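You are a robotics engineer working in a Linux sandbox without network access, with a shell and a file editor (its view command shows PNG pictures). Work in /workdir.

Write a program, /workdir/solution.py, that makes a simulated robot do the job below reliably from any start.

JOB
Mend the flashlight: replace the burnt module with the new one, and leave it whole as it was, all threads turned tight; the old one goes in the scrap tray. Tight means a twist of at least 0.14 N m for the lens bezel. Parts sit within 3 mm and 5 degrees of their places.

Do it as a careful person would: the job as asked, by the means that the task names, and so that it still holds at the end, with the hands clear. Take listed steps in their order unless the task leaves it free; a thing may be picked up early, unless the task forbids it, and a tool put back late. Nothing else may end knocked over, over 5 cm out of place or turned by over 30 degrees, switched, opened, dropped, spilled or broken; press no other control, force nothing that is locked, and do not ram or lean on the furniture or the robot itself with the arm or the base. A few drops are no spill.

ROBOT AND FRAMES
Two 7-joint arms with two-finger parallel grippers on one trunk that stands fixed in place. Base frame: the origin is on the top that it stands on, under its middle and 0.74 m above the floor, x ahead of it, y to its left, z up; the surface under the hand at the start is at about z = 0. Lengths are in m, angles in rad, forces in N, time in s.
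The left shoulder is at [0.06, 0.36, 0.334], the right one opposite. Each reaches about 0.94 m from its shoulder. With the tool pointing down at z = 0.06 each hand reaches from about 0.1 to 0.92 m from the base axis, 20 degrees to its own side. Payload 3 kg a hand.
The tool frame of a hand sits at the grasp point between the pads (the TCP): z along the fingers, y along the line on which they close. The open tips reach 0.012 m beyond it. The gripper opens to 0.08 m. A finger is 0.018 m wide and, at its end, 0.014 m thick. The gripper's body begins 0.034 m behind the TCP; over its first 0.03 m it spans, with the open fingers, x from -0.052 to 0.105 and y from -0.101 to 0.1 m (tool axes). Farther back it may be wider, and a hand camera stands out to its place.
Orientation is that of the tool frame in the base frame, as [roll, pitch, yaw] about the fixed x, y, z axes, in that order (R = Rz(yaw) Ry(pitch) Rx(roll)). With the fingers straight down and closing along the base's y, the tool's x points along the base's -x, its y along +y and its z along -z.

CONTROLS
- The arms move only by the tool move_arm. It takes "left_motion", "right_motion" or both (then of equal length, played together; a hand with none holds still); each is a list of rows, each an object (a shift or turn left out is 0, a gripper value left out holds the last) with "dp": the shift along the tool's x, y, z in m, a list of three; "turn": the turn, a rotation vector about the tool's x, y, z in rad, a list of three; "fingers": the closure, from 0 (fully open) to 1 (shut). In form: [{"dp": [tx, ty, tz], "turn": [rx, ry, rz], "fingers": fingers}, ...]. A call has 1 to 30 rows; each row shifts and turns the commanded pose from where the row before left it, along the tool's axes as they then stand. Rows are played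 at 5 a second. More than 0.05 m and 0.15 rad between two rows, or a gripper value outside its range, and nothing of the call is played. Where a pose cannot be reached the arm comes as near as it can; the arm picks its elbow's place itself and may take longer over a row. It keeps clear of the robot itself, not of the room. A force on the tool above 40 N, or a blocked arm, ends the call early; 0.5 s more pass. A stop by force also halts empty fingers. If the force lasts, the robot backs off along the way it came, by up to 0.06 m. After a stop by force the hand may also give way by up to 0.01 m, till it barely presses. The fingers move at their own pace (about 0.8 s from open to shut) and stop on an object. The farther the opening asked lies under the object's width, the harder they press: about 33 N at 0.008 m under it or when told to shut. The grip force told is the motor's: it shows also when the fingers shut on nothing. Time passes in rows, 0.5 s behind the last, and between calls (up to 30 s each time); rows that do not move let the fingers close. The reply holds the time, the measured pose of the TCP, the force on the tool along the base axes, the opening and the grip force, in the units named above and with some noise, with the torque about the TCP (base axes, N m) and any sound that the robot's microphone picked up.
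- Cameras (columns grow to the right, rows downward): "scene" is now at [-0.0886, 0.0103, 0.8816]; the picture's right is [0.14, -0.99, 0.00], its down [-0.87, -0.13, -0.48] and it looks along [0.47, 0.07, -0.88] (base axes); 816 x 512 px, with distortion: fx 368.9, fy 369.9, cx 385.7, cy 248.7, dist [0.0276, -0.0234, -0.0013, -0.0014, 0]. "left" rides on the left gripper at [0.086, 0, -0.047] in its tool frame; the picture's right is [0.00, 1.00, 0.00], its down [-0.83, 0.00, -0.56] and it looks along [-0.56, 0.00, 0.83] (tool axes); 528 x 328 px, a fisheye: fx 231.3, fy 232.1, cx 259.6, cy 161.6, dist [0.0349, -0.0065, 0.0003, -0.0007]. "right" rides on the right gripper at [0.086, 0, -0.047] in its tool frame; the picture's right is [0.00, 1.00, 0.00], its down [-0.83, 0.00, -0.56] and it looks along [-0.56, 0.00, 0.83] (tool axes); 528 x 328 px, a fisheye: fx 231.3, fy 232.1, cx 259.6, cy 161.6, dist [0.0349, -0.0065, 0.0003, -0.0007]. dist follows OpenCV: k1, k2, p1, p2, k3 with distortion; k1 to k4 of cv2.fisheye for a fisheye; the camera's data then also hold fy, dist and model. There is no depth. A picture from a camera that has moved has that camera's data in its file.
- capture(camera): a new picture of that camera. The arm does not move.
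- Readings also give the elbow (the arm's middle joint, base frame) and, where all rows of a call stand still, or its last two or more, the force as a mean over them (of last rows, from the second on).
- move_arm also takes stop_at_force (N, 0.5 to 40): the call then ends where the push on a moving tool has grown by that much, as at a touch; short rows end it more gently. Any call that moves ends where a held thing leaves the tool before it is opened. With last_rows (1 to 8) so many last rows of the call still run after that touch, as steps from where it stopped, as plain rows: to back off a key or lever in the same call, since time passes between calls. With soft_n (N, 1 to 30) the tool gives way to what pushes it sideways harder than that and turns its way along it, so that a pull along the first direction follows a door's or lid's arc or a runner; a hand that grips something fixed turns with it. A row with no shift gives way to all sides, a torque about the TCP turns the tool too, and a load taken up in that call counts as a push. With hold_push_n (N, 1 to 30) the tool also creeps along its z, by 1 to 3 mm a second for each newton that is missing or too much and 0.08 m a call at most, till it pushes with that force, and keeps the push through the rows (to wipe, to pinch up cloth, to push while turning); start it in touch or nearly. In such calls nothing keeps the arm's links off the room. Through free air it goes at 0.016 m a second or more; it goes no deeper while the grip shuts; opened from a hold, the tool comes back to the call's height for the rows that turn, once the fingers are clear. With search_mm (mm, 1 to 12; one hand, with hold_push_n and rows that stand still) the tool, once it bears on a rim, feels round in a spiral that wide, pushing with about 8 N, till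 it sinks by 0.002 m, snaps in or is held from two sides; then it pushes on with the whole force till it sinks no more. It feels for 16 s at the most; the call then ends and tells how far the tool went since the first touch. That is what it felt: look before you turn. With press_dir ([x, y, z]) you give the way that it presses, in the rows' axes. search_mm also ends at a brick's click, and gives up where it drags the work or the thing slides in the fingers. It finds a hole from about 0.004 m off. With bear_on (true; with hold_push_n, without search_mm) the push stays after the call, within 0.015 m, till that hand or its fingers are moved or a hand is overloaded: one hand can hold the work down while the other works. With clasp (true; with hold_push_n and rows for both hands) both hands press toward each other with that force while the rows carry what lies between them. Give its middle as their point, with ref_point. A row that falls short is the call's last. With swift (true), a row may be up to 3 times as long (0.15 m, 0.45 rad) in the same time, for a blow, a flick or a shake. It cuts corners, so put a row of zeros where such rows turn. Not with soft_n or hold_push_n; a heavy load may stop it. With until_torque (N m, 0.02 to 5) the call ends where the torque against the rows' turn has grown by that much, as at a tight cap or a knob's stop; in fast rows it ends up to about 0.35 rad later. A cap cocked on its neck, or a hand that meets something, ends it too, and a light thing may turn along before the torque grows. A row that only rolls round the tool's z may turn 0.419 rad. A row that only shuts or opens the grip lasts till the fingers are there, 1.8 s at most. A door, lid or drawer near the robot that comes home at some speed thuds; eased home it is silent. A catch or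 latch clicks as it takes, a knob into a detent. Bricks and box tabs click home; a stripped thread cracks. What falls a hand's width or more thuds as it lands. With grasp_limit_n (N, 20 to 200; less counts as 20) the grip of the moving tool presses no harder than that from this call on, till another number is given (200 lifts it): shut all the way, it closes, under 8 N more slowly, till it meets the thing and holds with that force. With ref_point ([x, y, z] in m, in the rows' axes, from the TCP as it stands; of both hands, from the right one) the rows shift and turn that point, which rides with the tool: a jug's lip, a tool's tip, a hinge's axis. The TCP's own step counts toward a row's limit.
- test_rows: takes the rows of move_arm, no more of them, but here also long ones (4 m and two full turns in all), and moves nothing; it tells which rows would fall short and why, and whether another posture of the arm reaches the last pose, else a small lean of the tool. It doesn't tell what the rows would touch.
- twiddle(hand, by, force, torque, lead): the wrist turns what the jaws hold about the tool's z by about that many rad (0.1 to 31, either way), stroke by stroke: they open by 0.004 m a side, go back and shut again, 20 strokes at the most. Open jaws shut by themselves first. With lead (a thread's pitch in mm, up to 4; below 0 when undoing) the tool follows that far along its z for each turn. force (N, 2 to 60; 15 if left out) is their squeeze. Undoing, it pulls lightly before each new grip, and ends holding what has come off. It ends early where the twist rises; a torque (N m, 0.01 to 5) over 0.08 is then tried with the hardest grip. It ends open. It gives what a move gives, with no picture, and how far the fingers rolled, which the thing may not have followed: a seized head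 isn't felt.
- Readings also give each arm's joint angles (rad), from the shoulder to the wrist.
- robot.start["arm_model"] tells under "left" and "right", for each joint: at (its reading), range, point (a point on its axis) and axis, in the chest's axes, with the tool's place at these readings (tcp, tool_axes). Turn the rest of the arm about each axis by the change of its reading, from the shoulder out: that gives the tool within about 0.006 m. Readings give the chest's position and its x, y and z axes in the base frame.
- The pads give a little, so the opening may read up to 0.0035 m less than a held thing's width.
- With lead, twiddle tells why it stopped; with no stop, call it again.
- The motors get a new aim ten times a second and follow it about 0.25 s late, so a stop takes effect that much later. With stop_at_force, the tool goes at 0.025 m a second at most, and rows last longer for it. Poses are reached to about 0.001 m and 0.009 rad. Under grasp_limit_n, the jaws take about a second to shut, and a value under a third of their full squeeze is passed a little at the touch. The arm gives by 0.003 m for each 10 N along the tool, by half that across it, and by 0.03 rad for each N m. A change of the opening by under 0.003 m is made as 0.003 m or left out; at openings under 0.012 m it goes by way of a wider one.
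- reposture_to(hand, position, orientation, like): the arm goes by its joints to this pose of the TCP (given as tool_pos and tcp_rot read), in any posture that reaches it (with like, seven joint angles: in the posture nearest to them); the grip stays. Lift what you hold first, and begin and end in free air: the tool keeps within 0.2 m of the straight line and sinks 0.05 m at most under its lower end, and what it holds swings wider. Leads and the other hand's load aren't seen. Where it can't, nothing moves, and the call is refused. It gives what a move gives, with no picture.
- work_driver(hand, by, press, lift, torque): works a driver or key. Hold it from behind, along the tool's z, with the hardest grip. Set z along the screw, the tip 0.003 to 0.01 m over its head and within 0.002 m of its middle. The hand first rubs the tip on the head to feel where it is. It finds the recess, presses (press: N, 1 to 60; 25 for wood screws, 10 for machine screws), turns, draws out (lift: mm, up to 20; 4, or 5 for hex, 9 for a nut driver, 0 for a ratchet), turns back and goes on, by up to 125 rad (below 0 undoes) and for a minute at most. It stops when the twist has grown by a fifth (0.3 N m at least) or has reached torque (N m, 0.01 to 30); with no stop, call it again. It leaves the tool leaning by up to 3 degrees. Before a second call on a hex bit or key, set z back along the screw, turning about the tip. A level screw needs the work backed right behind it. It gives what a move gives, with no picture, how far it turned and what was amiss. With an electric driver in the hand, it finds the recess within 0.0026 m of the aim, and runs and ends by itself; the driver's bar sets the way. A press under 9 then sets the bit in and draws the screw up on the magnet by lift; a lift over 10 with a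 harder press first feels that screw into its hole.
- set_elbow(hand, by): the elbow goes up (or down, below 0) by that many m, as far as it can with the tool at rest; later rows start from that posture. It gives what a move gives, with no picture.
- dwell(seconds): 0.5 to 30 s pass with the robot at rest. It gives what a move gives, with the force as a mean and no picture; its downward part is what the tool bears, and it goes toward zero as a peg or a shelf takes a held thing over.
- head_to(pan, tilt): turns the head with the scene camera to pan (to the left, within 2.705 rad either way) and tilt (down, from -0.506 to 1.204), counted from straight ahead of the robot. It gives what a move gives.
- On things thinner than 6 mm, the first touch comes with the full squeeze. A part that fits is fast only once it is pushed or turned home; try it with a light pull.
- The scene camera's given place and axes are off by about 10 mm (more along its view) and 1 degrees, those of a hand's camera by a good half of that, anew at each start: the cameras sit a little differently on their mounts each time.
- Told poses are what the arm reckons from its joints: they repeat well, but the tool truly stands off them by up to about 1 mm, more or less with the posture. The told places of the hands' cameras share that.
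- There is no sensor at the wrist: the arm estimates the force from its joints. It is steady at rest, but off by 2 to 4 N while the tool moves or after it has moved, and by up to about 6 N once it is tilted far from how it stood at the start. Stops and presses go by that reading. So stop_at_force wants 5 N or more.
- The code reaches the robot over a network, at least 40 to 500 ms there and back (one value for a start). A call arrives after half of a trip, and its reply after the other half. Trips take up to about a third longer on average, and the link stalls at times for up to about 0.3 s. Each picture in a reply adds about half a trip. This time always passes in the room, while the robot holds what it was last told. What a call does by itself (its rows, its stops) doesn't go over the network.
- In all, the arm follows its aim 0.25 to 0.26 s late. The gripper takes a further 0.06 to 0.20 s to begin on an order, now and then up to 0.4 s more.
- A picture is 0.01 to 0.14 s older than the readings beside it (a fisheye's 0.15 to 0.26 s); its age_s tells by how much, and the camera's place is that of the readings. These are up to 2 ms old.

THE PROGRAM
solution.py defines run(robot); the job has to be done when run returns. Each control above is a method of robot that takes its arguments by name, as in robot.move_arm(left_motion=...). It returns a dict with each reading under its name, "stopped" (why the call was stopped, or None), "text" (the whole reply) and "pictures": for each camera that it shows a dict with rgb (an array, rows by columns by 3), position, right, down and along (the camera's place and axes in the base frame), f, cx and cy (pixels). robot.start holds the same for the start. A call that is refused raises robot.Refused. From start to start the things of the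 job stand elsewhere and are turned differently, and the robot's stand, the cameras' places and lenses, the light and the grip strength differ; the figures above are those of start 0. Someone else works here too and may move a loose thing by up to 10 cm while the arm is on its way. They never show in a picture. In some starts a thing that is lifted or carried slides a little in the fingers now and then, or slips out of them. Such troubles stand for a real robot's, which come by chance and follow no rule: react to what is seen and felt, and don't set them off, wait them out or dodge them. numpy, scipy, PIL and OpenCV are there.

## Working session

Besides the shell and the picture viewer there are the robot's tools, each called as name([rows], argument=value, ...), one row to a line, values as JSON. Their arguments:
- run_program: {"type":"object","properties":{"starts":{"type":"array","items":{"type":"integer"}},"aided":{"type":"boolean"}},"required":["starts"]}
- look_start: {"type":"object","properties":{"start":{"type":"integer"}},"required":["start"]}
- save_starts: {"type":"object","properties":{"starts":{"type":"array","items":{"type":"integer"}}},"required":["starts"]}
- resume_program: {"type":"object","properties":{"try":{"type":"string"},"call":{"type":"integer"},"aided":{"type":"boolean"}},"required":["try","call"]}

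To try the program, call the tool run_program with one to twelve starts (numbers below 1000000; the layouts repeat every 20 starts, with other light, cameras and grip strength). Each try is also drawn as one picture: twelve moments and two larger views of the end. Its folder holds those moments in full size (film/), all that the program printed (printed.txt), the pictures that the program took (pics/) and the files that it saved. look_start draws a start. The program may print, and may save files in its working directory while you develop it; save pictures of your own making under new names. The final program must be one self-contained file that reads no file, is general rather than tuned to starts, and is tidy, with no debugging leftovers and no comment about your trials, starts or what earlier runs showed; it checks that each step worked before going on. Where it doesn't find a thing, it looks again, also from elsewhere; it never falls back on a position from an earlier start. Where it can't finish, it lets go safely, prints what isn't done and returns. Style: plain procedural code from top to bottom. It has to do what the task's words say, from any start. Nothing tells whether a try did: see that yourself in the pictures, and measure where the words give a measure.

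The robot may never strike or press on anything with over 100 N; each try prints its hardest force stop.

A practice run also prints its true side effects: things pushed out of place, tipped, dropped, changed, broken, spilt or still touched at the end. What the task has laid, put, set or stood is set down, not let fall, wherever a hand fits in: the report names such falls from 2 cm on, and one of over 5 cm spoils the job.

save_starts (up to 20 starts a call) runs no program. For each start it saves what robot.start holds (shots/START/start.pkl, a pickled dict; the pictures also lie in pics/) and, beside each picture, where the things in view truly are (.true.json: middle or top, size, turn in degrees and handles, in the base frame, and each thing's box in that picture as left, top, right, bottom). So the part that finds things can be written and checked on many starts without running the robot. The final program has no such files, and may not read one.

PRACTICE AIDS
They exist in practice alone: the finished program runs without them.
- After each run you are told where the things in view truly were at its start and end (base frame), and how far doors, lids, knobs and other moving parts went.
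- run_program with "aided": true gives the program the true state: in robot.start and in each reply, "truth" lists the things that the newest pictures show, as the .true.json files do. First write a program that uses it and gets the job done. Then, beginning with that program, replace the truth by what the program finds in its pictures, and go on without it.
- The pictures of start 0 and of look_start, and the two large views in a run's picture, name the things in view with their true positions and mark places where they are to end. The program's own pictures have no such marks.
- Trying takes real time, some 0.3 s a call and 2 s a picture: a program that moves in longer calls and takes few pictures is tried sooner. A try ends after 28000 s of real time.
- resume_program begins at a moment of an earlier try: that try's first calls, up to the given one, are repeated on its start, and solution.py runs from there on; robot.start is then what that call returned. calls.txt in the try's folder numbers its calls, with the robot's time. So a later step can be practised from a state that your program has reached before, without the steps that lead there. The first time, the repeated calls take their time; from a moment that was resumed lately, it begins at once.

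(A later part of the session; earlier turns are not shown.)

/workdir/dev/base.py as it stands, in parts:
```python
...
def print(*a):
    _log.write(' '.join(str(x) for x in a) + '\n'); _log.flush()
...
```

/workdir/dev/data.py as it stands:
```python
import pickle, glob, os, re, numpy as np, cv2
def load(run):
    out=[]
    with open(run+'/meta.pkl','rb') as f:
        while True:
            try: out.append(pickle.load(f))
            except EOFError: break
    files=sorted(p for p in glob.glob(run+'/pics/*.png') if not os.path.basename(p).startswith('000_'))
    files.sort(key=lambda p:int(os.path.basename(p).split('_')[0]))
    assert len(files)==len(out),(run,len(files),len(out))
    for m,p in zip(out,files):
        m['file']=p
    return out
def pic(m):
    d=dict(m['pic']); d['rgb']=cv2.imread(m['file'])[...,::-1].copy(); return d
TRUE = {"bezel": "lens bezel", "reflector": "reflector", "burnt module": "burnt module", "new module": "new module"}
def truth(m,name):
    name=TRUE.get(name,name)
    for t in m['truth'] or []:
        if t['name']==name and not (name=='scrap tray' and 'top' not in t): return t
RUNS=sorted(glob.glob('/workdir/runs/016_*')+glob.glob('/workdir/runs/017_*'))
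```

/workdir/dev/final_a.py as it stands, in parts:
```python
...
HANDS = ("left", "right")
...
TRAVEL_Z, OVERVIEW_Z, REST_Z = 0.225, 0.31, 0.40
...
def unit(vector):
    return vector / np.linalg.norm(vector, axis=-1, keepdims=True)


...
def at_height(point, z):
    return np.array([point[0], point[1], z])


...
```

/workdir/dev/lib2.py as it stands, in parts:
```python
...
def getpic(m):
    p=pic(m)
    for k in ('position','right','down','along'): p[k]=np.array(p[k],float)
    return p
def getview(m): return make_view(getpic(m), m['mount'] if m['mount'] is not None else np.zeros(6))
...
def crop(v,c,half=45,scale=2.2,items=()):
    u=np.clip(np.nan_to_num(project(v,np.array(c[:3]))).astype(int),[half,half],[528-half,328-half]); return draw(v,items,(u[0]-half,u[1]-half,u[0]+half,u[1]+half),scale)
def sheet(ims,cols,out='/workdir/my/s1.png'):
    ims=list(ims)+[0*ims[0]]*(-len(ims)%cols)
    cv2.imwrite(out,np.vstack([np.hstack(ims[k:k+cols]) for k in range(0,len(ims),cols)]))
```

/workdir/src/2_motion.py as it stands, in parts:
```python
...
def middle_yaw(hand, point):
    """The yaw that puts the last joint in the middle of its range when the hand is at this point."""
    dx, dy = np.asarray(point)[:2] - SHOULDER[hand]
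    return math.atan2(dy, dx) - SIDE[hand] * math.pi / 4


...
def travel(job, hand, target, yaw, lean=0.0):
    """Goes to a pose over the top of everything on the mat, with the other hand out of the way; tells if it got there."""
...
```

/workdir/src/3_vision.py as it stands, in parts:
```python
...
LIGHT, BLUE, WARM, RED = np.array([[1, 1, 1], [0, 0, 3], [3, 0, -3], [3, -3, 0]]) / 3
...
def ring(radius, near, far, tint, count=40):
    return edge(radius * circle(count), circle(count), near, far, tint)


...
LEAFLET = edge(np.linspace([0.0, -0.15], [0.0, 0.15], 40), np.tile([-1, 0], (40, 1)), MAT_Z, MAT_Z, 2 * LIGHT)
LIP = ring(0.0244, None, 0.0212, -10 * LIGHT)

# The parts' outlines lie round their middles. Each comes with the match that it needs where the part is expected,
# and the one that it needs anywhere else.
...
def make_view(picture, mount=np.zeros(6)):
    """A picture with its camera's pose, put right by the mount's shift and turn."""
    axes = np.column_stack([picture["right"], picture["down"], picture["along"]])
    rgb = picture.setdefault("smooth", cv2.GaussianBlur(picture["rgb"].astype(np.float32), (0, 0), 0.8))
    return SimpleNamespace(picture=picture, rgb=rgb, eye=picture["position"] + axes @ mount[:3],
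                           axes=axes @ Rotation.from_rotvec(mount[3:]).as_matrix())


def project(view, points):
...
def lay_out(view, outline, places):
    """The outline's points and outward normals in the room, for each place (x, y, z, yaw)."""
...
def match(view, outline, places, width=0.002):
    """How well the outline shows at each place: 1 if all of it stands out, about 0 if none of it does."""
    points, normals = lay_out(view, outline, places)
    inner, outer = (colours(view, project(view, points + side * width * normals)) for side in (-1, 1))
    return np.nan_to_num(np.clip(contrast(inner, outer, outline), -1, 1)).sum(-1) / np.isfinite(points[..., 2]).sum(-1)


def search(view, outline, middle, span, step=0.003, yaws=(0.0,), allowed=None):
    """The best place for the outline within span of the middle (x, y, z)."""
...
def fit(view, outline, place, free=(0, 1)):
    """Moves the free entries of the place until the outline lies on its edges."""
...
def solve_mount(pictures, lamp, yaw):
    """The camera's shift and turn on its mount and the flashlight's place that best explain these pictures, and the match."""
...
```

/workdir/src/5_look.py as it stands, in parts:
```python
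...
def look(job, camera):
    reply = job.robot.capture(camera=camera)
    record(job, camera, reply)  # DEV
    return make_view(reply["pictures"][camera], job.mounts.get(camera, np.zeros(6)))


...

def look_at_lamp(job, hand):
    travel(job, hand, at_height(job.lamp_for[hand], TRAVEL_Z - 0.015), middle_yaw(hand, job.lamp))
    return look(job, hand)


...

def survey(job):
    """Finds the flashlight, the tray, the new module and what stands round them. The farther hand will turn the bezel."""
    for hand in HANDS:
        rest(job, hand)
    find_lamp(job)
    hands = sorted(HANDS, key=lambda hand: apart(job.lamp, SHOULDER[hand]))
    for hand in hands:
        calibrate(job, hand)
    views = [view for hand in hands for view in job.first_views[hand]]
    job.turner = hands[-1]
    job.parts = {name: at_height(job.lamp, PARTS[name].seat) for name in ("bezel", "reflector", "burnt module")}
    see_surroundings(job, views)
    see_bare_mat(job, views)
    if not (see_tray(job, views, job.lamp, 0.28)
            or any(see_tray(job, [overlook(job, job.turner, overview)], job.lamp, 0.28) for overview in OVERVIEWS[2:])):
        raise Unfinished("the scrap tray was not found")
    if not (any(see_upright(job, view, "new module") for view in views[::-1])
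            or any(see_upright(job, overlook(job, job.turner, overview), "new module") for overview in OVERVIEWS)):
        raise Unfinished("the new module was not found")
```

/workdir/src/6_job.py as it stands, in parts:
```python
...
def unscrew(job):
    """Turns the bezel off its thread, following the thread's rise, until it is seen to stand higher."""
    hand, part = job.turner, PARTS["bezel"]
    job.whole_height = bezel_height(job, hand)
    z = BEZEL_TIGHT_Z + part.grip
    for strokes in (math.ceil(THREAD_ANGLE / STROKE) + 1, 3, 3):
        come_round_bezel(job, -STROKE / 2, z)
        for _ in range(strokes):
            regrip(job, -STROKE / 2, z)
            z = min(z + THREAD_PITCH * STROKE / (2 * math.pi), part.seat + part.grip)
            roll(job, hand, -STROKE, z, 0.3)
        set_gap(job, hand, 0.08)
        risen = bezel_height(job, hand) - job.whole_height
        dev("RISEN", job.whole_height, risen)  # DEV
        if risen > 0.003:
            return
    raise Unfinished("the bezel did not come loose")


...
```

View /workdir/runs/031_start109/film.png

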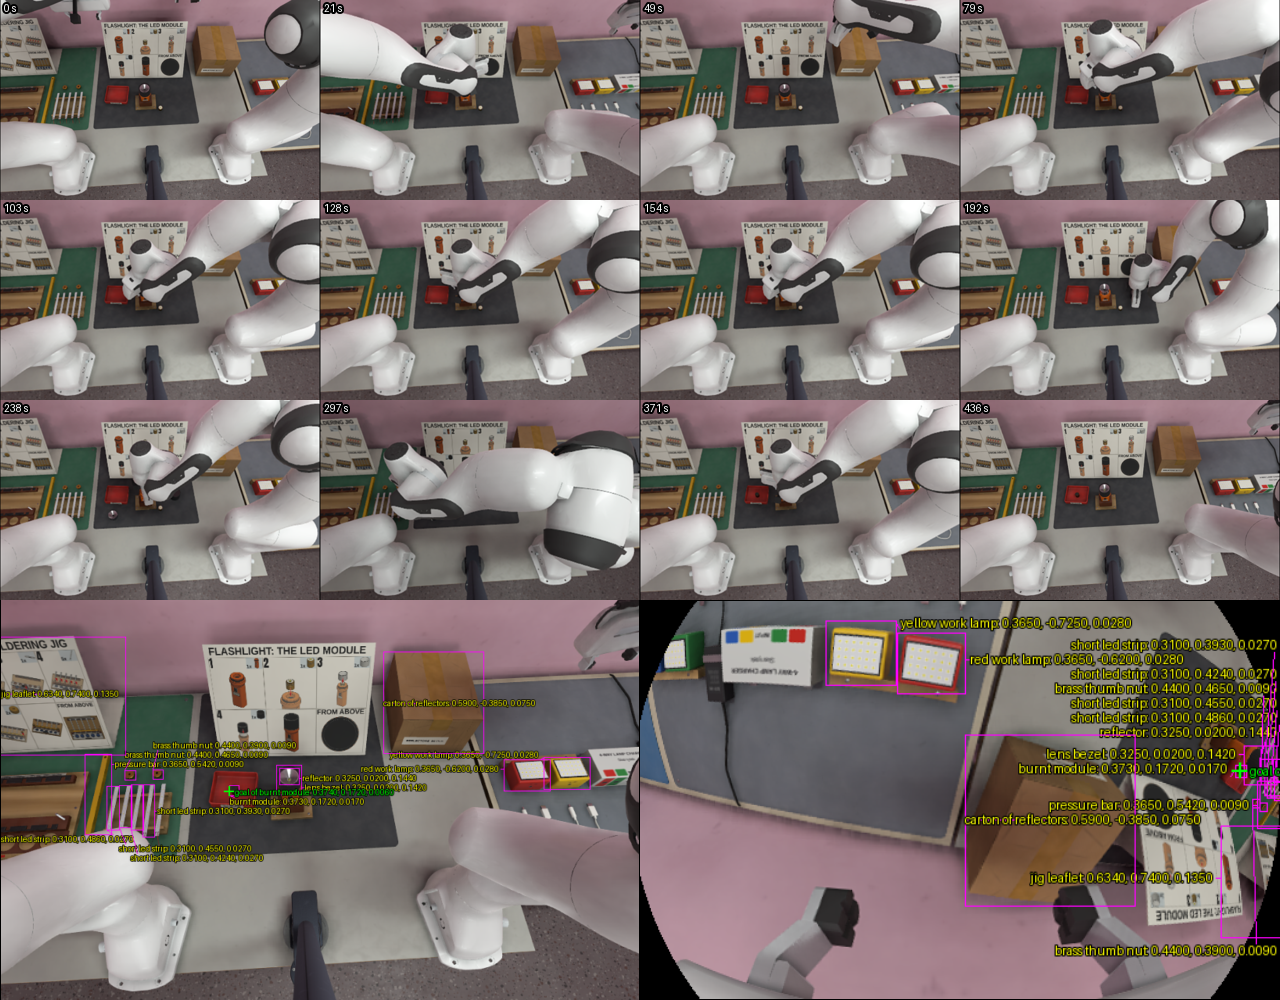

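```bash
cd /workdir/dev; cat > h5.py <<'EOF'
from lib2 import *
import json,os
def P(f):
    d=json.load(open(f[:-4]+'.json')); d['rgb']=cv2.imread(f)[...,::-1].copy()
    for k in ('position','right','down','along'): d[k]=np.array(d[k],float)
    return d
def setup(run,lamp):
    F=sorted([f for f in glob.glob('/workdir/runs/%s/pics/*.png'%run) if not os.path.basename(f).startswith('000')],key=lambda p:int(os.path.basename(p).split('_')[0]))
    mount,place,q=solve_mount([P(f) for f in F[6:11]],np.array(lamp),0.0)
    return F,mount,place
if __name__=='__main__':
    F,mount,place=setup('031_start109',[0.325,0.02]); print(mount.round(4),place.round(4)); ims=[]
    for f in (F[11],F[12],F[-2],F[-1]):
        v=make_view(P(f),mount); places=np.array([[*place[:2],z,0.] for z in np.arange(0.135,0.156,0.0005)]); s=match(v,LIP,places,0.001)
        z=fit(v,LIP,places[np.argmax(s)],(2,)); print(os.path.basename(f),v.eye.round(4),round(places[np.argmax(s)][2],4),z[2].round(4),s.round(1)[::2])
        ims.append(crop(v,[*place[:2],0.16],75,3,[(project(v,lay_out(v,LIP,z)[0]),(0,0,255))]))
    sheet(ims,4)
EOF
python3 h5.py
```

```text
[ 0.     -0.0017 -0.0053  0.0045  0.0023  0.0129] [ 0.3246  0.0191  0.     -0.0024]
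057_right.png [ 0.3404 -0.0703  0.2601] 0.1435 0.1437 [-0.5 -0.1 -0.3 -0.6 -0.5  0.3  0.8  0.9  0.9  1.   0.8  0.5  0.4  0.3
  0.3  0.3  0.3  0.2  0.2  0.1  0.2]
107_right.png [ 0.3406 -0.0698  0.262 ] 0.1485 0.1492 [-0.6 -0.4 -0.   0.1  0.1  0.2  0.2  0.1 -0.3 -0.5 -0.3  0.4  0.8  0.9
  0.9  0.8  0.5  0.4  0.3  0.3  0.3]
243_right.png [ 0.3397 -0.0706  0.2614] 0.146 0.1485 [-0.4  0.   0.2  0.2  0.2  0.2  0.1 -0.2 -0.5 -0.4  0.6  0.9  0.9  0.9
  0.8  0.5  0.3  0.3  0.3  0.3  0.2]
289_right.png [ 0.3402 -0.0707  0.2613] 0.1435 0.1446 [-0.7 -0.4  0.  -0.2 -0.5 -0.5  0.3  0.8  0.9  0.9  0.9  0.7  0.5  0.4
  0.3  0.2  0.2  0.2  0.1  0.1  0.1]
```

View /workdir/my/s1.png

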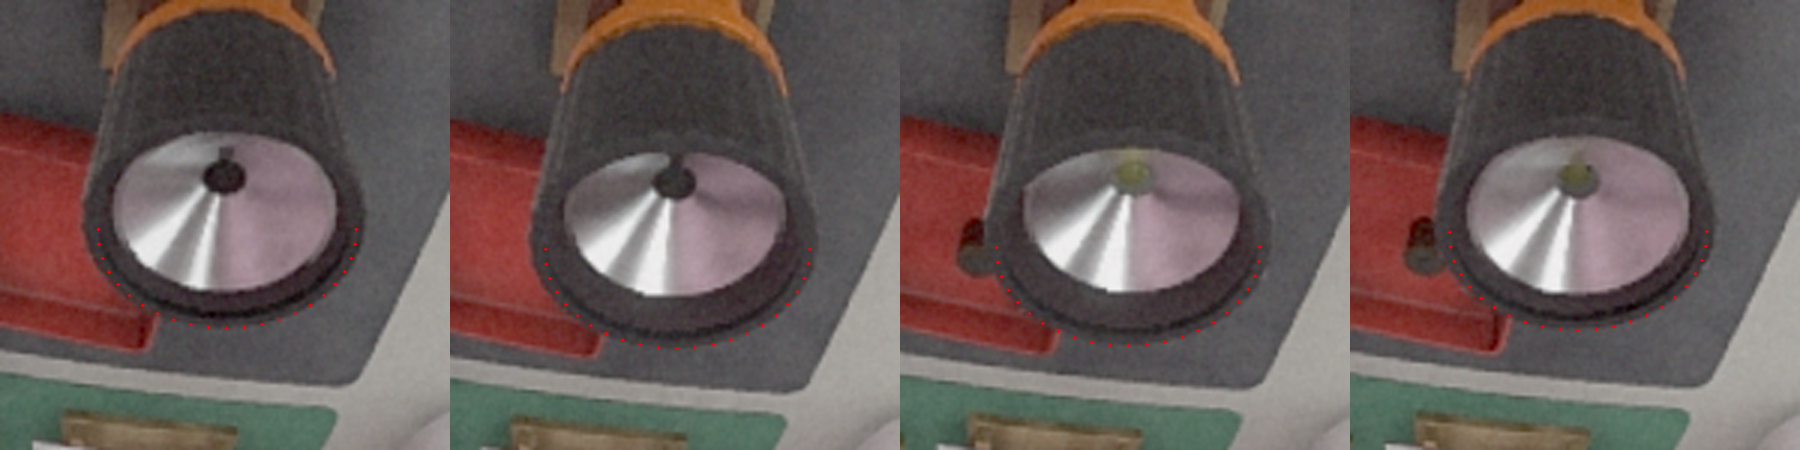

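```bash
cd /workdir/dev; cat > h6.py <<'EOF'
from lib2 import *
import pickle,re,os
if not os.path.exists('bez.pkl'):
    D=[]
    for run in sorted(glob.glob('/workdir/runs/0[123]*_start*')):
        if not (18<=int(run[14:17])<=24 or run[14:17]=='030') or not os.path.exists(run+'/meta.pkl'): continue
        try: M=load(run)
        except AssertionError: continue
        txt=open(run+'/log.txt').read()
        for m in M:
            if 'bezel_height' in m['tag'] or (m['tag'].startswith('look_at_lamp/is_placed') and m['step'][0]=='bezel'):
                g=re.search(r'MOUNT %s \[[^\]]*\] \[([^\]]*)\]'%m['camera'],txt)
                t=truth(m,'bezel')
                if g and t: D.append((run[14:],m['tag'],{k:m[k] for k in ('pic','file','mount')},np.array([float(x) for x in g.group(1).split()][:2]),t['centre'][2]))
    pickle.dump(D,open('bez.pkl','wb'))
D=pickle.load(open('bez.pkl','rb')); print(len(D))
def height(v,O,lamp,w=0.001):
    places=np.array([[*lamp,z,0.] for z in np.arange(0.135,0.156,0.0005)]); s=match(v,O,places,w)
    return fit(v,O,places[np.argmax(s)],(2,))[2],s.max()
V=[getview(d[2]) for d in D]
for nm,O in [('far',LIP),('near3',ring(0.0244,0.0212,None,3*LIGHT,60)),('near5',ring(0.0244,0.0212,None,5*LIGHT,60)),('near2',ring(0.0244,0.0212,None,2*LIGHT,60)),('near3b',ring(0.0236,0.0212,None,3*LIGHT,60))]:
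    H=np.array([height(v,O,d[3]) for v,d in zip(V,D)]); T=np.array([0.1415 if d[4]<0.144 else 0.146 for d in D]); e=1e3*(H[:,0]-T)
    first={}; rel=[]
    for d,x in zip(D,e):
        if d[0] in first: rel.append(x-first[d[0]])
        first.setdefault(d[0],x)
    print(nm,'err',np.percentile(e,[0,5,50,95,100]).round(1),'rel',np.percentile(rel,[0,5,50,95,100]).round(1),'score',np.percentile(H[:,1],[0,5,50,100]).round(2))
EOF
python3 h6.py
```

```text
139
far err [-1.4 -0.7  0.1  3.3  4.2] rel [-3.6 -1.8  0.1  1.   3.5] score [0.69 0.85 0.95 1.  ]
near3 err [-2.2 -0.9  0.4  1.9  3.3] rel [-2.4 -1.2  0.1  1.1  2.6] score [0.41 0.53 0.68 0.81]
near5 err [-2.2 -0.9  0.3  1.9  3.3] rel [-2.4 -1.2  0.1  1.1  2.6] score [0.54 0.62 0.73 0.85]
near2 err [-2.2 -1.1  0.4  1.9  3.2] rel [-2.4 -1.3  0.1  1.1  2.5] score [0.28 0.39 0.56 0.75]
near3b err [-3.5 -2.4 -1.   0.5  1.6] rel [-2.5 -1.1  0.2  1.2  2.4] score [0.43 0.59 0.79 0.98]
```

```bash
cd /workdir/dev; cat > h7.py <<'EOF'
exec(open('h6.py').read().split('for nm,O')[0])
NEAR=ring(0.0244,0.0212,None,3*LIGHT,60); RIM=ring(0.0222,None,0.1565,5*LIGHT,60)
T=np.array([0.1415 if d[4]<0.144 else 0.146 for d in D]); loose=T>0.144
def rim(v,lamp,free):
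    p=search(v,RIM,at_height(lamp,0),0.002,0.001); return fit(v,RIM,p,free)
def rep(nm,H):
    e=1e3*(np.array(H)-T); first={}; rel=np.full(len(D),np.nan)
    for i,(d,x) in enumerate(zip(D,e)):
        if d[0] in first: rel[i]=x-first[d[0]]
        first.setdefault(d[0],x)
    pc=lambda a:np.nanpercentile(a,[0,5,50,95,100]).round(1)
    print(nm,'abs tight',pc(e[~loose]),'loose',pc(e[loose]),'rel tight',pc(rel[~loose]),'loose',pc(rel[loose])); return e,rel
e,rel=rep('near',[height(v,NEAR,d[3])[0] for v,d in zip(V,D)])
for i in np.argsort(-np.nan_to_num(abs(rel)))[:6]: print('   ',D[i][0],D[i][1],T[i],rel[i].round(1))
rep('near on rim xy',[height(v,NEAR,fit(v,RIM,[*d[3],0,0])[:2])[0] for v,d in zip(V,D)])
rep('near - rim z',[height(v,NEAR,d[3])[0]-fit(v,RIM,[*d[3],0,0],(2,))[2] for v,d in zip(V,D)])
for n in (24,):
  a=np.linspace(0,2*np.pi,90,endpoint=False)
  def mid(v,d):
    w=unit((v.eye[:2]-d[3])); O=ring(0.0244,0.0212,None,3*LIGHT,120); return O[O[:,2:4]@w>0.8]
  rep('near middle',[height(v,mid(v,d),d[3])[0] for v,d in zip(V,D)])
  rep('near middle on rim xy',[height(v,mid(v,d),fit(v,RIM,[*d[3],0,0])[:2])[0] for v,d in zip(V,D)])
EOF
python3 h7.py
```

```text
139
near abs tight [-2.2 -1.   0.1  1.8  2.7] loose [-1.2 -0.9  0.4  2.   3.3] rel tight [-2.4 -1.1  0.1  0.9  1.5] loose [-2.3 -1.1  0.1  1.2  2.6]
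    024_start22 look_at_lamp/bezel_height 0.146 2.6
    019_start49 look_at_lamp/bezel_height 0.1415 -2.4
    023_start11 look_at_lamp/is_placed 0.146 -2.3
    024_start22 look_at_lamp/is_placed 0.146 -1.6
    019_start49 look_at_lamp/is_placed 0.146 -1.6
    019_start47 look_at_lamp/is_placed 0.146 1.6
near on rim xy abs tight [-3.2 -2.7 -1.8  1.8  2.1] loose [-3.2 -2.5 -0.6  1.8  2.9] rel tight [-1.1 -1.  -0.1  0.7  0.8] loose [-3.9 -2.8  0.5  2.1  4.5]
near - rim z abs tight [-2.6 -2.  -0.9  1.6  1.9] loose [-2.3 -1.6 -0.3  1.8  2.6] rel tight [-1.1 -0.8 -0.2  0.3  0.9] loose [-3.3 -1.8  0.1  1.8  2.6]
near middle abs tight [-2.3 -1.1  0.   1.6  2.8] loose [-5.5 -1.   0.5  2.1  8.8] rel tight [-2.  -1.   0.2  1.1  1.8] loose [-6.  -1.3  0.2  1.4  9.6]
near middle on rim xy abs tight [-3.4 -2.8 -1.9  1.8  1.9] loose [-6.1 -2.8 -0.7  1.8  7.3] rel tight [-1.1 -1.  -0.2  0.8  0.8] loose [-7.1 -2.8  0.6  2.3  8.5]
```

```bash
cd /workdir/dev; cat > h8.py <<'EOF'
from lib2 import *
import re,os
NEAR=ring(0.0244,0.0212,None,3*LIGHT,60); RIM=ring(0.0222,None,0.1565,5*LIGHT,60)
R=[]
for run in sorted(glob.glob('/workdir/runs/0[123]*_start*')):
    if not (18<=int(run[14:17])<=24 or run[14:17]=='030') or not os.path.exists(run+'/meta.pkl'): continue
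    try: M=load(run)
    except AssertionError: continue
    txt=open(run+'/log.txt').read()
    for h in HANDS:
        g=re.search(r'MOUNT %s \[([^\]]*)\] \[([^\]]*)\]'%h,txt)
        if not g: continue
        mount=np.array(g.group(1).split(),float); lamp=np.array(g.group(2).split(),float)[:2]
        row=[]
        for m in [m for m in M if m['camera']==h and m['tag'].startswith('calibrate')][:3]:
            v=make_view(getpic(m),mount); places=np.array([[*lamp,z,0.] for z in np.arange(0.135,0.156,0.0005)])
            row.append([fit(v,NEAR,places[np.argmax(match(v,NEAR,places,0.001))],(2,))[2]-0.1415,fit(v,RIM,[*lamp,0,0],(2,))[2]])
        if len(row)==3: R.append(row)
R=1e3*np.array(R); print(R.shape); pc=lambda a:np.percentile(a,[0,5,50,95,100]).round(1)
print('near',pc(R[...,0]),'rim',pc(R[...,1]),'mean near',pc(R[...,0].mean(1)),'mean diff',pc((R[...,0]-R[...,1]).mean(1)))
EOF
python3 h8.py
```

```text
(82, 3, 2)
near [-4.2 -0.8  0.3  1.4  5.3] rim [-1.  -0.4  0.   1.2  1.8] mean near [-1.5 -0.9  0.3  1.   2.1] mean diff [-1.8 -1.   0.2  1.   2. ]
```

```bash
cd /workdir/dev; cat > h9.py <<'EOF'
from lib2 import *
import re,os
NEAR=ring(0.0244,0.0212,None,3*LIGHT,60)
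Os={'near':NEAR,'near1':ring(0.0244,0.0212,None,1*LIGHT,60),'both':np.vstack([NEAR,LIP]),'both3':np.vstack([ring(0.0244,0.0212,None,2*LIGHT,60),ring(0.0244,None,0.0212,-3*LIGHT,60)])}
R={}
zs=np.arange(0.135,0.156,0.00025)
for run in sorted(glob.glob('/workdir/runs/0[123]*_start*')):
    if not (18<=int(run[14:17])<=24 or run[14:17]=='030') or not os.path.exists(run+'/meta.pkl'): continue
    try: M=load(run)
    except AssertionError: continue
    txt=open(run+'/log.txt').read()
    for h in HANDS:
        g=re.search(r'MOUNT %s \[([^\]]*)\] \[([^\]]*)\]'%h,txt)
        if not g: continue
        mount=np.array(g.group(1).split(),float); lamp=np.array(g.group(2).split(),float)[:2]
        V=[make_view(getpic(m),mount) for m in [m for m in M if m['camera']==h and m['tag'].startswith('calibrate')][:3]]
        places=np.array([[*lamp,z,0.] for z in zs])
        for k,O in Os.items():
          for w in (0.0006,0.001):
            s=sum(match(v,O,places,w) for v in V); R.setdefault((k,w),[]).append(zs[np.argmax(s)]-0.1415)
for k,r in R.items(): print(k,np.percentile(1e3*np.array(r),[0,5,50,95,100]).round(1))
EOF
python3 h9.py
```

```text
('near', 0.0006) [-1.5 -0.5  0.   0.8  0.8]
('near', 0.001) [-1.2 -0.5  0.1  1.   1. ]
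('near1', 0.0006) [-1.5 -0.5  0.   0.5  1. ]
('near1', 0.001) [-1.5 -0.5  0.   0.8  0.8]
('both', 0.0006) [-1.  -0.2  0.3  0.8  0.8]
('both', 0.001) [-1.  -0.2  0.4  1.   1.3]
('both3', 0.0006) [-0.7 -0.5  0.   0.5  1. ]
('both3', 0.001) [-0.7  0.   0.5  0.8  1. ]
```

```bash
cd /workdir/src; python3 - <<'EOF'
def sub(p,pairs):
    s=open(p).read()
    for a,b in pairs:
        assert s.count(a)==1,(p,a,s.count(a)); s=s.replace(a,b)
    open(p,'w').write(s)
sub('3_vision.py',[('''LIP = ring(0.0244, None, 0.0212, -10 * LIGHT)
''','''LIP = ring(0.0244, None, 0.0212, -10 * LIGHT)
LENS = np.vstack([ring(0.0244, 0.0212, None, 2 * LIGHT, 60), ring(0.0244, None, 0.0212, -3 * LIGHT, 60)])
''')])
s=open('5_look.py').read(); old=s[s.index('def look_at_lamp'):s.index('def survey')]
sub('5_look.py',[(old,'''def look_at_lamp(job, hand, wrist=0.0):
    travel(job, hand, at_height(job.lamp_for[hand], TRAVEL_Z - 0.015), middle_yaw(hand, job.lamp) + wrist)
    return look(job, hand)


def bezel_height(job, hand):
    """The height of the bezel's middle that best fits the rim of its lens, seen from three sides."""
    places = np.array([[*job.lamp_for[hand], z, 0.0] for z in np.arange(0.135, 0.156, 0.00025)])
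    matches = sum(match(look_at_lamp(job, hand, wrist), LENS, places, 0.0006) for wrist in (2.0, 0.0, -2.0))
    return places[np.argmax(matches), 2]


''')])
sub('6_job.py',[('if risen > 0.003:','if risen > 0.0025:')])
EOF
./build.sh
```

```text
1124 ../solution.py
```

run_program(starts=[70,71,72,73,74,75,76,77,78,79], aided=true)

```text
start 70: the program ran to its end; ended at 461 s after 258 calls; force stops 0; side effects: none; picture: runs/032_start70/film.png
truly, at the start (base frame, m): new module middle [0.35, 0.004, 0.013], turned 168.0 degrees; reflector middle [0.275, 0.07, 0.144], turned -90.0 degrees; lens bezel middle [0.275, 0.07, 0.142], turned -90.0 degrees; burnt module middle [0.275, 0.07, 0.131], turned -90.0 degrees; scrap tray top [0.261, 0.216, 0.006], turned -76.0 degrees; flashlight leaflet middle [0.542, 0.062, 0.135], turned -79.0 degrees; flashlight middle [0.275, 0.07, 0.071], turned -90.0 degrees; brass thumb nut middle [0.39, 0.44, 0.009], turned -90.0 degrees; short led strip middle [0.259, 0.412, 0.027], turned 180.0 degrees; short led strip middle [0.259, 0.443, 0.027], turned 180.0 degrees; short led strip middle [0.259, 0.474, 0.027], turned 180.0 degrees; brass thumb nut middle [0.39, 0.515, 0.009], turned -90.0 degrees; short led strip middle [0.259, 0.505, 0.027], turned 180.0 degrees; short led strip middle [0.259, 0.536, 0.027], turned 180.0 degrees; scrap tray middle [0.261, 0.216, 0.016], turned -76.0 degrees; carton of reflectors middle [0.54, -0.335, 0.075], turned -94.0 degrees
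truly, at the end (base frame, m): new module middle [0.275, 0.07, 0.131], turned 176.0 degrees; reflector middle [0.276, 0.069, 0.144], turned -161.0 degrees; lens bezel middle [0.275, 0.07, 0.142], turned -124.0 degrees; burnt module middle [0.26, 0.216, 0.017], turned -54.0 degrees; scrap tray top [0.261, 0.216, 0.006], turned -76.0 degrees; red work lamp middle [0.315, -0.57, 0.028], turned -90.0 degrees; yellow work lamp middle [0.315, -0.675, 0.028], turned -90.0 degrees; brass thumb nut middle [0.39, 0.515, 0.009], turned -90.0 degrees; short led strip middle [0.259, 0.536, 0.027], turned 180.0 degrees; pressure bar middle [0.315, 0.592, 0.009], turned 0.0 degrees; short led strip middle [0.259, 0.505, 0.027], turned 180.0 degrees; short led strip middle [0.259, 0.474, 0.027], turned 180.0 degrees; brass thumb nut middle [0.39, 0.44, 0.009], turned -90.0 degrees; jig leaflet middle [0.584, 0.79, 0.135], turned -90.0 degrees; short led strip middle [0.259, 0.443, 0.027], turned 180.0 degrees; carton of reflectors middle [0.54, -0.335, 0.075], turned -94.0 degrees
The flashlight is mended and the burnt module is in the scrap tray.

start 71: the program ran to its end; ended at 602 s after 297 calls; force stops 0; side effects: none; picture: runs/032_start71/film.png
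truly, at the start (base frame, m): new module middle [0.215, 0.044, 0.013], turned -135.0 degrees; reflector middle [0.275, 0.02, 0.144], turned -90.0 degrees; lens bezel middle [0.275, 0.02, 0.142], turned -90.0 degrees; burnt module middle [0.275, 0.02, 0.131], turned -90.0 degrees; scrap tray top [0.242, 0.193, 0.006], turned -85.0 degrees; brass thumb nut middle [0.39, 0.39, 0.009], turned -90.0 degrees; flashlight leaflet middle [0.509, 0.004, 0.135], turned -86.0 degrees; brass thumb nut middle [0.39, 0.465, 0.009], turned -90.0 degrees; short led strip middle [0.259, 0.362, 0.027], turned 180.0 degrees; short led strip middle [0.259, 0.393, 0.027], turned 180.0 degrees; short led strip middle [0.259, 0.424, 0.027], turned 180.0 degrees; short led strip middle [0.259, 0.455, 0.027], turned 180.0 degrees; short led strip middle [0.259, 0.486, 0.027], turned 180.0 degrees; carton of reflectors middle [0.54, -0.385, 0.075], turned -94.0 degrees; pressure bar middle [0.315, 0.542, 0.009], turned 0.0 degrees; flashlight middle [0.275, 0.02, 0.071], turned -90.0 degrees
truly, at the end (base frame, m): new module middle [0.275, 0.02, 0.131], turned 146.0 degrees; reflector middle [0.275, 0.02, 0.144], turned -101.0 degrees; lens bezel middle [0.275, 0.02, 0.142], turned -123.0 degrees; burnt module middle [0.243, 0.192, 0.017], turned -65.0 degrees; scrap tray top [0.242, 0.193, 0.006], turned -85.0 degrees; red work lamp middle [0.315, -0.62, 0.028], turned -90.0 degrees; jig leaflet middle [0.584, 0.74, 0.135], turned -90.0 degrees; pressure bar middle [0.315, 0.542, 0.009], turned 0.0 degrees; carton of reflectors middle [0.54, -0.385, 0.075], turned -94.0 degrees; brass thumb nut middle [0.39, 0.465, 0.009], turned -90.0 degrees; yellow work lamp middle [0.315, -0.725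, 0.028], turned -90.0 degrees; short led strip middle [0.259, 0.486, 0.027], turned 180.0 degrees; short led strip middle [0.259, 0.455, 0.027], turned 180.0 degrees; short led strip middle [0.259, 0.424, 0.027], turned 180.0 degrees; brass thumb nut middle [0.39, 0.39, 0.009], turned -90.0 degrees; short led strip middle [0.259, 0.393, 0.027], turned 180.0 degrees
The flashlight is mended and the burnt module is in the scrap tray.

start 72: the program ran to its end; ended at 499 s after 273 calls; force stops 0; side effects: none; picture: runs/032_start72/film.png
truly, at the start (base frame, m): new module middle [0.423, 0.044, 0.013], turned -170.0 degrees; reflector middle [0.325, 0.07, 0.144], turned -90.0 degrees; lens bezel middle [0.325, 0.07, 0.142], turned -90.0 degrees; burnt module middle [0.325, 0.07, 0.131], turned -90.0 degrees; scrap tray top [0.236, -0.031, 0.006], turned 175.0 degrees; carton of reflectors middle [0.59, -0.335, 0.075], turned -94.0 degrees; flashlight leaflet middle [0.57, 0.037, 0.135], turned -91.0 degrees; brass thumb nut middle [0.44, 0.44, 0.009], turned -90.0 degrees
truly, at the end (base frame, m): new module middle [0.325, 0.07, 0.131], turned -94.0 degrees; reflector middle [0.325, 0.07, 0.144], turned -93.0 degrees; lens bezel middle [0.325, 0.07, 0.142], turned -122.0 degrees; burnt module middle [0.235, -0.031, 0.017], turned -100.0 degrees; scrap tray top [0.236, -0.031, 0.006], turned 175.0 degrees; red work lamp middle [0.365, -0.57, 0.028], turned -90.0 degrees; yellow work lamp middle [0.365, -0.675, 0.028], turned -90.0 degrees; short led strip middle [0.309, 0.536, 0.027], turned 180.0 degrees; short led strip middle [0.309, 0.505, 0.027], turned 180.0 degrees; pressure bar middle [0.365, 0.592, 0.009], turned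 0.0 degrees; brass thumb nut middle [0.44, 0.515, 0.009], turned -90.0 degrees; short led strip middle [0.309, 0.474, 0.027], turned 180.0 degrees; short led strip middle [0.309, 0.443, 0.027], turned 180.0 degrees; brass thumb nut middle [0.44, 0.44, 0.009], turned -90.0 degrees; short led strip middle [0.309, 0.412, 0.027], turned 180.0 degrees; jig leaflet middle [0.634, 0.79, 0.135], turned -90.0 degrees
The flashlight is mended and the burnt module is in the scrap tray.

start 73: the program ran to its end; ended at 516 s after 264 calls; force stops 0; side effects: none; picture: runs/032_start73/film.png
truly, at the start (base frame, m): new module middle [0.25, -0.028, 0.013], turned 96.0 degrees; reflector middle [0.325, -0.03, 0.144], turned -90.0 degrees; lens bezel middle [0.325, -0.03, 0.142], turned -90.0 degrees; burnt module middle [0.325, -0.03, 0.131], turned -90.0 degrees; scrap tray top [0.294, 0.122, 0.006], turned -107.0 degrees; flashlight leaflet middle [0.588, -0.017, 0.135], turned -93.0 degrees; carton of reflectors middle [0.59, -0.435, 0.075], turned -94.0 degrees; flashlight middle [0.325, -0.03, 0.071], turned -90.0 degrees; brass thumb nut middle [0.44, 0.34, 0.009], turned -90.0 degrees; brass thumb nut middle [0.44, 0.415, 0.009], turned -90.0 degrees; short led strip middle [0.309, 0.312, 0.027], turned 180.0 degrees; short led strip middle [0.309, 0.343, 0.027], turned 180.0 degrees
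truly, at the end (base frame, m): new module middle [0.325, -0.03, 0.131], turned -3.0 degrees; reflector middle [0.325, -0.031, 0.144], turned -91.0 degrees; lens bezel middle [0.325, -0.03, 0.142], turned -123.0 degrees; burnt module middle [0.293, 0.121, 0.017], turned -59.0 degrees; scrap tray top [0.294, 0.122, 0.006], turned -107.0 degrees; red work lamp middle [0.365, -0.67, 0.028], turned -90.0 degrees; pressure bar middle [0.365, 0.492, 0.009], turned 0.0 degrees; carton of reflectors middle [0.59, -0.435, 0.075], turned -94.0 degrees; jig leaflet middle [0.634, 0.69, 0.135], turned -90.0 degrees; short led strip middle [0.309, 0.436, 0.027], turned 180.0 degrees; yellow work lamp middle [0.365, -0.775, 0.028], turned -90.0 degrees; short led strip middle [0.309, 0.405, 0.027], turned 180.0 degrees; brass thumb nut middle [0.44, 0.415, 0.009], turned -90.0 degrees; short led strip middle [0.309, 0.374, 0.027], turned 180.0 degrees
The flashlight is mended and the burnt module is in the scrap tray.

start 74: the program ran to its end; ended at 570 s after 279 calls; force stops 0; side effects: none; picture: runs/032_start74/film.png
truly, at the start (base frame, m): new module middle [0.181, -0.148, 0.013], turned -21.0 degrees; reflector middle [0.275, 0.02, 0.144], turned -90.0 degrees; lens bezel middle [0.275, 0.02, 0.142], turned -90.0 degrees; scrap tray top [0.262, 0.174, 0.006], turned -96.0 degrees; flashlight leaflet middle [0.474, -0.003, 0.135], turned -84.0 degrees; carton of reflectors middle [0.54, -0.385, 0.075], turned -94.0 degrees; brass thumb nut middle [0.39, 0.39, 0.009], turned -90.0 degrees; short led strip middle [0.259, 0.362, 0.027], turned 180.0 degrees; brass thumb nut middle [0.39, 0.465, 0.009], turned -90.0 degrees; scrap tray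 middle [0.262, 0.174, 0.016], turned -96.0 degrees; flashlight middle [0.275, 0.02, 0.071], turned -90.0 degrees; short led strip middle [0.259, 0.393, 0.027], turned 180.0 degrees; short led strip middle [0.259, 0.424, 0.027], turned 180.0 degrees; short led strip middle [0.259, 0.455, 0.027], turned 180.0 degrees; short led strip middle [0.259, 0.486, 0.027], turned 180.0 degrees
truly, at the end (base frame, m): new module middle [0.275, 0.02, 0.131], turned -135.0 degrees; reflector middle [0.275, 0.021, 0.144], turned -100.0 degrees; lens bezel middle [0.275, 0.02, 0.142], turned -125.0 degrees; burnt module middle [0.26, 0.174, 0.017], turned -69.0 degrees; scrap tray top [0.262, 0.174, 0.006], turned -96.0 degrees; red work lamp middle [0.315, -0.62, 0.028], turned -90.0 degrees; jig leaflet middle [0.584, 0.74, 0.135], turned -90.0 degrees; pressure bar middle [0.315, 0.542, 0.009], turned 0.0 degrees; carton of reflectors middle [0.54, -0.385, 0.075], turned -94.0 degrees; brass thumb nut middle [0.39, 0.465, 0.009], turned -90.0 degrees; short led strip middle [0.259, 0.486, 0.027], turned 180.0 degrees; yellow work lamp middle [0.315, -0.725, 0.028], turned -90.0 degrees; short led strip middle [0.259, 0.455, 0.027], turned 180.0 degrees; short led strip middle [0.259, 0.424, 0.027], turned 180.0 degrees; brass thumb nut middle [0.39, 0.39, 0.009], turned -90.0 degrees; short led strip middle [0.259, 0.393, 0.027], turned 180.0 degrees
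The flashlight is mended and the burnt module is in the scrap tray.

start 75: the program ran to its end; ended at 466 s after 277 calls; force stops 0; side effects: none; picture: runs/032_start75/film.png
truly, at the start (base frame, m): new module middle [0.266, -0.047, 0.013], turned 137.0 degrees; reflector middle [0.325, -0.03, 0.144], turned -90.0 degrees; lens bezel middle [0.325, -0.03, 0.142], turned -90.0 degrees; burnt module middle [0.325, -0.03, 0.131], turned -90.0 degrees; scrap tray top [0.299, 0.125, 0.006], turned -91.0 degrees; carton of reflectors middle [0.59, -0.435, 0.075], turned -94.0 degrees; brass thumb nut middle [0.44, 0.34, 0.009], turned -90.0 degrees; flashlight leaflet middle [0.547, -0.018, 0.135], turned -101.0 degrees; short led strip middle [0.309, 0.312, 0.027], turned 180.0 degrees; brass thumb nut middle [0.44, 0.415, 0.009], turned -90.0 degrees; short led strip middle [0.309, 0.343, 0.027], turned 180.0 degrees; short led strip middle [0.309, 0.374, 0.027], turned 180.0 degrees; short led strip middle [0.309, 0.405, 0.027], turned 180.0 degrees; flashlight middle [0.325, -0.03, 0.071], turned -90.0 degrees; short led strip middle [0.309, 0.436, 0.027], turned 180.0 degrees; scrap tray middle [0.299, 0.125, 0.016], turned -91.0 degrees
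truly, at the end (base frame, m): new module middle [0.325, -0.03, 0.131], turned 34.0 degrees; reflector middle [0.325, -0.03, 0.144], turned -91.0 degrees; lens bezel middle [0.325, -0.03, 0.142], turned -112.0 degrees; burnt module middle [0.298, 0.124, 0.017], turned -50.0 degrees; scrap tray top [0.299, 0.125, 0.006], turned -91.0 degrees; red work lamp middle [0.365, -0.67, 0.028], turned -90.0 degrees; pressure bar middle [0.365, 0.492, 0.009], turned 0.0 degrees; carton of reflectors middle [0.59, -0.435, 0.075], turned -94.0 degrees; jig leaflet middle [0.634, 0.69, 0.135], turned -90.0 degrees; short led strip middle [0.309, 0.436, 0.027], turned 180.0 degrees; yellow work lamp middle [0.365, -0.775, 0.028], turned -90.0 degrees; short led strip middle [0.309, 0.405, 0.027], turned 180.0 degrees; brass thumb nut middle [0.44, 0.415, 0.009], turned -90.0 degrees; short led strip middle [0.309, 0.374, 0.027], turned 180.0 degrees
The flashlight is mended and the burnt module is in the scrap tray.

start 76: the program ran to its end; ended at 538 s after 292 calls; force stops 0; side effects: none; picture: runs/032_start76/film.png
truly, at the start (base frame, m): new module middle [0.237, 0.098, 0.013], turned -104.0 degrees; reflector middle [0.325, -0.03, 0.144], turned -90.0 degrees; lens bezel middle [0.325, -0.03, 0.142], turned -90.0 degrees; burnt module middle [0.325, -0.03, 0.131], turned -90.0 degrees; scrap tray top [0.335, -0.156, 0.006], turned 101.0 degrees; carton of reflectors middle [0.59, -0.435, 0.075], turned -94.0 degrees; flashlight leaflet middle [0.525, -0.039, 0.135], turned -86.0 degrees; scrap tray middle [0.335, -0.156, 0.016], turned 101.0 degrees; flashlight middle [0.325, -0.03, 0.071], turned -90.0 degrees; brass thumb nut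 middle [0.44, 0.34, 0.009], turned -90.0 degrees
truly, at the end (base frame, m): new module middle [0.325, -0.03, 0.131], turned -75.0 degrees; reflector middle [0.325, -0.03, 0.144], turned -81.0 degrees; lens bezel middle [0.325, -0.03, 0.142], turned -162.0 degrees; burnt module middle [0.336, -0.157, 0.017], turned 140.0 degrees; scrap tray top [0.335, -0.156, 0.006], turned 101.0 degrees; red work lamp middle [0.365, -0.67, 0.028], turned -90.0 degrees; pressure bar middle [0.365, 0.492, 0.009], turned 0.0 degrees; jig leaflet middle [0.634, 0.69, 0.135], turned -90.0 degrees; carton of reflectors middle [0.59, -0.435, 0.075], turned -94.0 degrees; short led strip middle [0.31, 0.436, 0.027], turned 180.0 degrees; short led strip middle [0.31, 0.405, 0.027], turned 180.0 degrees; yellow work lamp middle [0.365, -0.775, 0.028], turned -90.0 degrees; brass thumb nut middle [0.44, 0.415, 0.009], turned -90.0 degrees; short led strip middle [0.31, 0.374, 0.027], turned 180.0 degrees; short led strip middle [0.31, 0.343, 0.027], turned 180.0 degrees
The flashlight is mended and the burnt module is in the scrap tray.

start 77: the program ran to its end; ended at 485 s after 275 calls; force stops 0; side effects: none; picture: runs/032_start77/film.png
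truly, at the start (base frame, m): new module middle [0.261, -0.124, 0.013], turned -128.0 degrees; reflector middle [0.275, 0.07, 0.144], turned -90.0 degrees; lens bezel middle [0.275, 0.07, 0.142], turned -90.0 degrees; burnt module middle [0.275, 0.07, 0.131], turned -90.0 degrees; scrap tray top [0.246, 0.232, 0.006], turned -66.0 degrees; flashlight leaflet middle [0.468, 0.107, 0.135], turned -87.0 degrees; carton of reflectors middle [0.54, -0.335, 0.075], turned -94.0 degrees; brass thumb nut middle [0.39, 0.44, 0.009], turned -90.0 degrees; brass thumb nut middle [0.39, 0.515, 0.009], turned -90.0 degrees; short led strip middle [0.259, 0.412, 0.027], turned 180.0 degrees; short led strip middle [0.259, 0.443, 0.027], turned 180.0 degrees; short led strip middle [0.259, 0.474, 0.027], turned 180.0 degrees; short led strip middle [0.259, 0.505, 0.027], turned 180.0 degrees
truly, at the end (base frame, m): new module middle [0.275, 0.069, 0.131], turned -90.0 degrees; reflector middle [0.275, 0.069, 0.144], turned -89.0 degrees; lens bezel middle [0.275, 0.07, 0.142], turned -123.0 degrees; burnt module middle [0.246, 0.233, 0.017], turned -79.0 degrees; scrap tray top [0.246, 0.232, 0.006], turned -66.0 degrees; red work lamp middle [0.315, -0.57, 0.028], turned -90.0 degrees; yellow work lamp middle [0.315, -0.675, 0.028], turned -90.0 degrees; brass thumb nut middle [0.39, 0.515, 0.009], turned -90.0 degrees; short led strip middle [0.259, 0.536, 0.027], turned 180.0 degrees; pressure bar middle [0.315, 0.592, 0.009], turned 0.0 degrees; short led strip middle [0.259, 0.505, 0.027], turned 180.0 degrees; short led strip middle [0.259, 0.474, 0.027], turned 180.0 degrees; brass thumb nut middle [0.39, 0.44, 0.009], turned -90.0 degrees; jig leaflet middle [0.584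, 0.79, 0.135], turned -90.0 degrees; short led strip middle [0.259, 0.443, 0.027], turned 180.0 degrees; carton of reflectors middle [0.54, -0.335, 0.075], turned -94.0 degrees
The flashlight is mended and the burnt module is in the scrap tray.

start 78: the program ran to its end; ended at 591 s after 308 calls; force stops 0; side effects: none; picture: runs/032_start78/film.png
truly, at the start (base frame, m): new module middle [0.326, -0.184, 0.013], turned -154.0 degrees; reflector middle [0.325, -0.03, 0.144], turned -90.0 degrees; lens bezel middle [0.325, -0.03, 0.142], turned -90.0 degrees; burnt module middle [0.325, -0.03, 0.131], turned -90.0 degrees; scrap tray top [0.284, 0.131, 0.006], turned -80.0 degrees; flashlight leaflet middle [0.574, -0.004, 0.135], turned -102.0 degrees; carton of reflectors middle [0.59, -0.435, 0.075], turned -94.0 degrees; flashlight middle [0.325, -0.03, 0.071], turned -90.0 degrees; brass thumb nut middle [0.44, 0.34, 0.009], turned -90.0 degrees; scrap tray middle [0.284, 0.131, 0.016], turned -80.0 degrees; short led strip middle [0.309, 0.312, 0.027], turned 180.0 degrees
truly, at the end (base frame, m): new module middle [0.325, -0.03, 0.131], turned -125.0 degrees; reflector middle [0.325, -0.029, 0.144], turned -92.0 degrees; lens bezel middle [0.325, -0.03, 0.142], turned -117.0 degrees; burnt module middle [0.284, 0.132, 0.017], turned -100.0 degrees; scrap tray top [0.284, 0.131, 0.006], turned -80.0 degrees; red work lamp middle [0.365, -0.67, 0.028], turned -90.0 degrees; carton of reflectors middle [0.59, -0.435, 0.075], turned -94.0 degrees; pressure bar middle [0.365, 0.492, 0.009], turned 0.0 degrees; jig leaflet middle [0.634, 0.69, 0.135], turned -90.0 degrees; short led strip middle [0.309, 0.436, 0.027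], turned 180.0 degrees; yellow work lamp middle [0.365, -0.775, 0.028], turned -90.0 degrees; short led strip middle [0.309, 0.405, 0.027], turned 180.0 degrees; brass thumb nut middle [0.44, 0.415, 0.009], turned -90.0 degrees; short led strip middle [0.309, 0.374, 0.027], turned 180.0 degrees
The flashlight is mended and the burnt module is in the scrap tray.

start 79: the program ran to its end; ended at 583 s after 312 calls; force stops 0; side effects: none; picture: runs/032_start79/film.png
truly, at the start (base frame, m): new module middle [0.248, -0.083, 0.013], turned -121.0 degrees; reflector middle [0.325, -0.03, 0.144], turned -90.0 degrees; lens bezel middle [0.325, -0.03, 0.142], turned -90.0 degrees; burnt module middle [0.325, -0.03, 0.131], turned -90.0 degrees; scrap tray top [0.35, 0.119, 0.006], turned -78.0 degrees; carton of reflectors middle [0.59, -0.435, 0.075], turned -94.0 degrees; brass thumb nut middle [0.44, 0.34, 0.009], turned -90.0 degrees; flashlight leaflet middle [0.558, -0.015, 0.135], turned -98.0 degrees; short led strip middle [0.309, 0.312, 0.027], turned 180.0 degrees; short led strip middle [0.309, 0.343, 0.027], turned 180.0 degrees; scrap tray middle [0.35, 0.119, 0.016], turned -78.0 degrees; brass thumb nut middle [0.44, 0.415, 0.009], turned -90.0 degrees; short led strip middle [0.309, 0.374, 0.027], turned 180.0 degrees; short led strip middle [0.309, 0.405, 0.027], turned 180.0 degrees; flashlight middle [0.325, -0.03, 0.071], turned -90.0 degrees; short led strip middle [0.309, 0.436, 0.027], turned 180.0 degrees
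truly, at the end (base frame, m): new module middle [0.325, -0.03, 0.131], turned 114.0 degrees; reflector middle [0.325, -0.03, 0.144], turned -92.0 degrees; lens bezel middle [0.325, -0.03, 0.142], turned -133.0 degrees; burnt module middle [0.35, 0.121, 0.017], turned -99.0 degrees; scrap tray top [0.35, 0.119, 0.006], turned -78.0 degrees; red work lamp middle [0.365, -0.67, 0.028], turned -90.0 degrees; pressure bar middle [0.365, 0.492, 0.009], turned 0.0 degrees; carton of reflectors middle [0.59, -0.435, 0.075], turned -94.0 degrees; jig leaflet middle [0.634, 0.69, 0.135], turned -90.0 degrees; short led strip middle [0.309, 0.436, 0.027], turned 180.0 degrees; yellow work lamp middle [0.365, -0.775, 0.028], turned -90.0 degrees; short led strip middle [0.309, 0.405, 0.027], turned 180.0 degrees; brass thumb nut middle [0.44, 0.415, 0.009], turned -90.0 degrees; short led strip middle [0.309, 0.374, 0.027], turned 180.0 degrees
The flashlight is mended and the burnt module is in the scrap tray.
```

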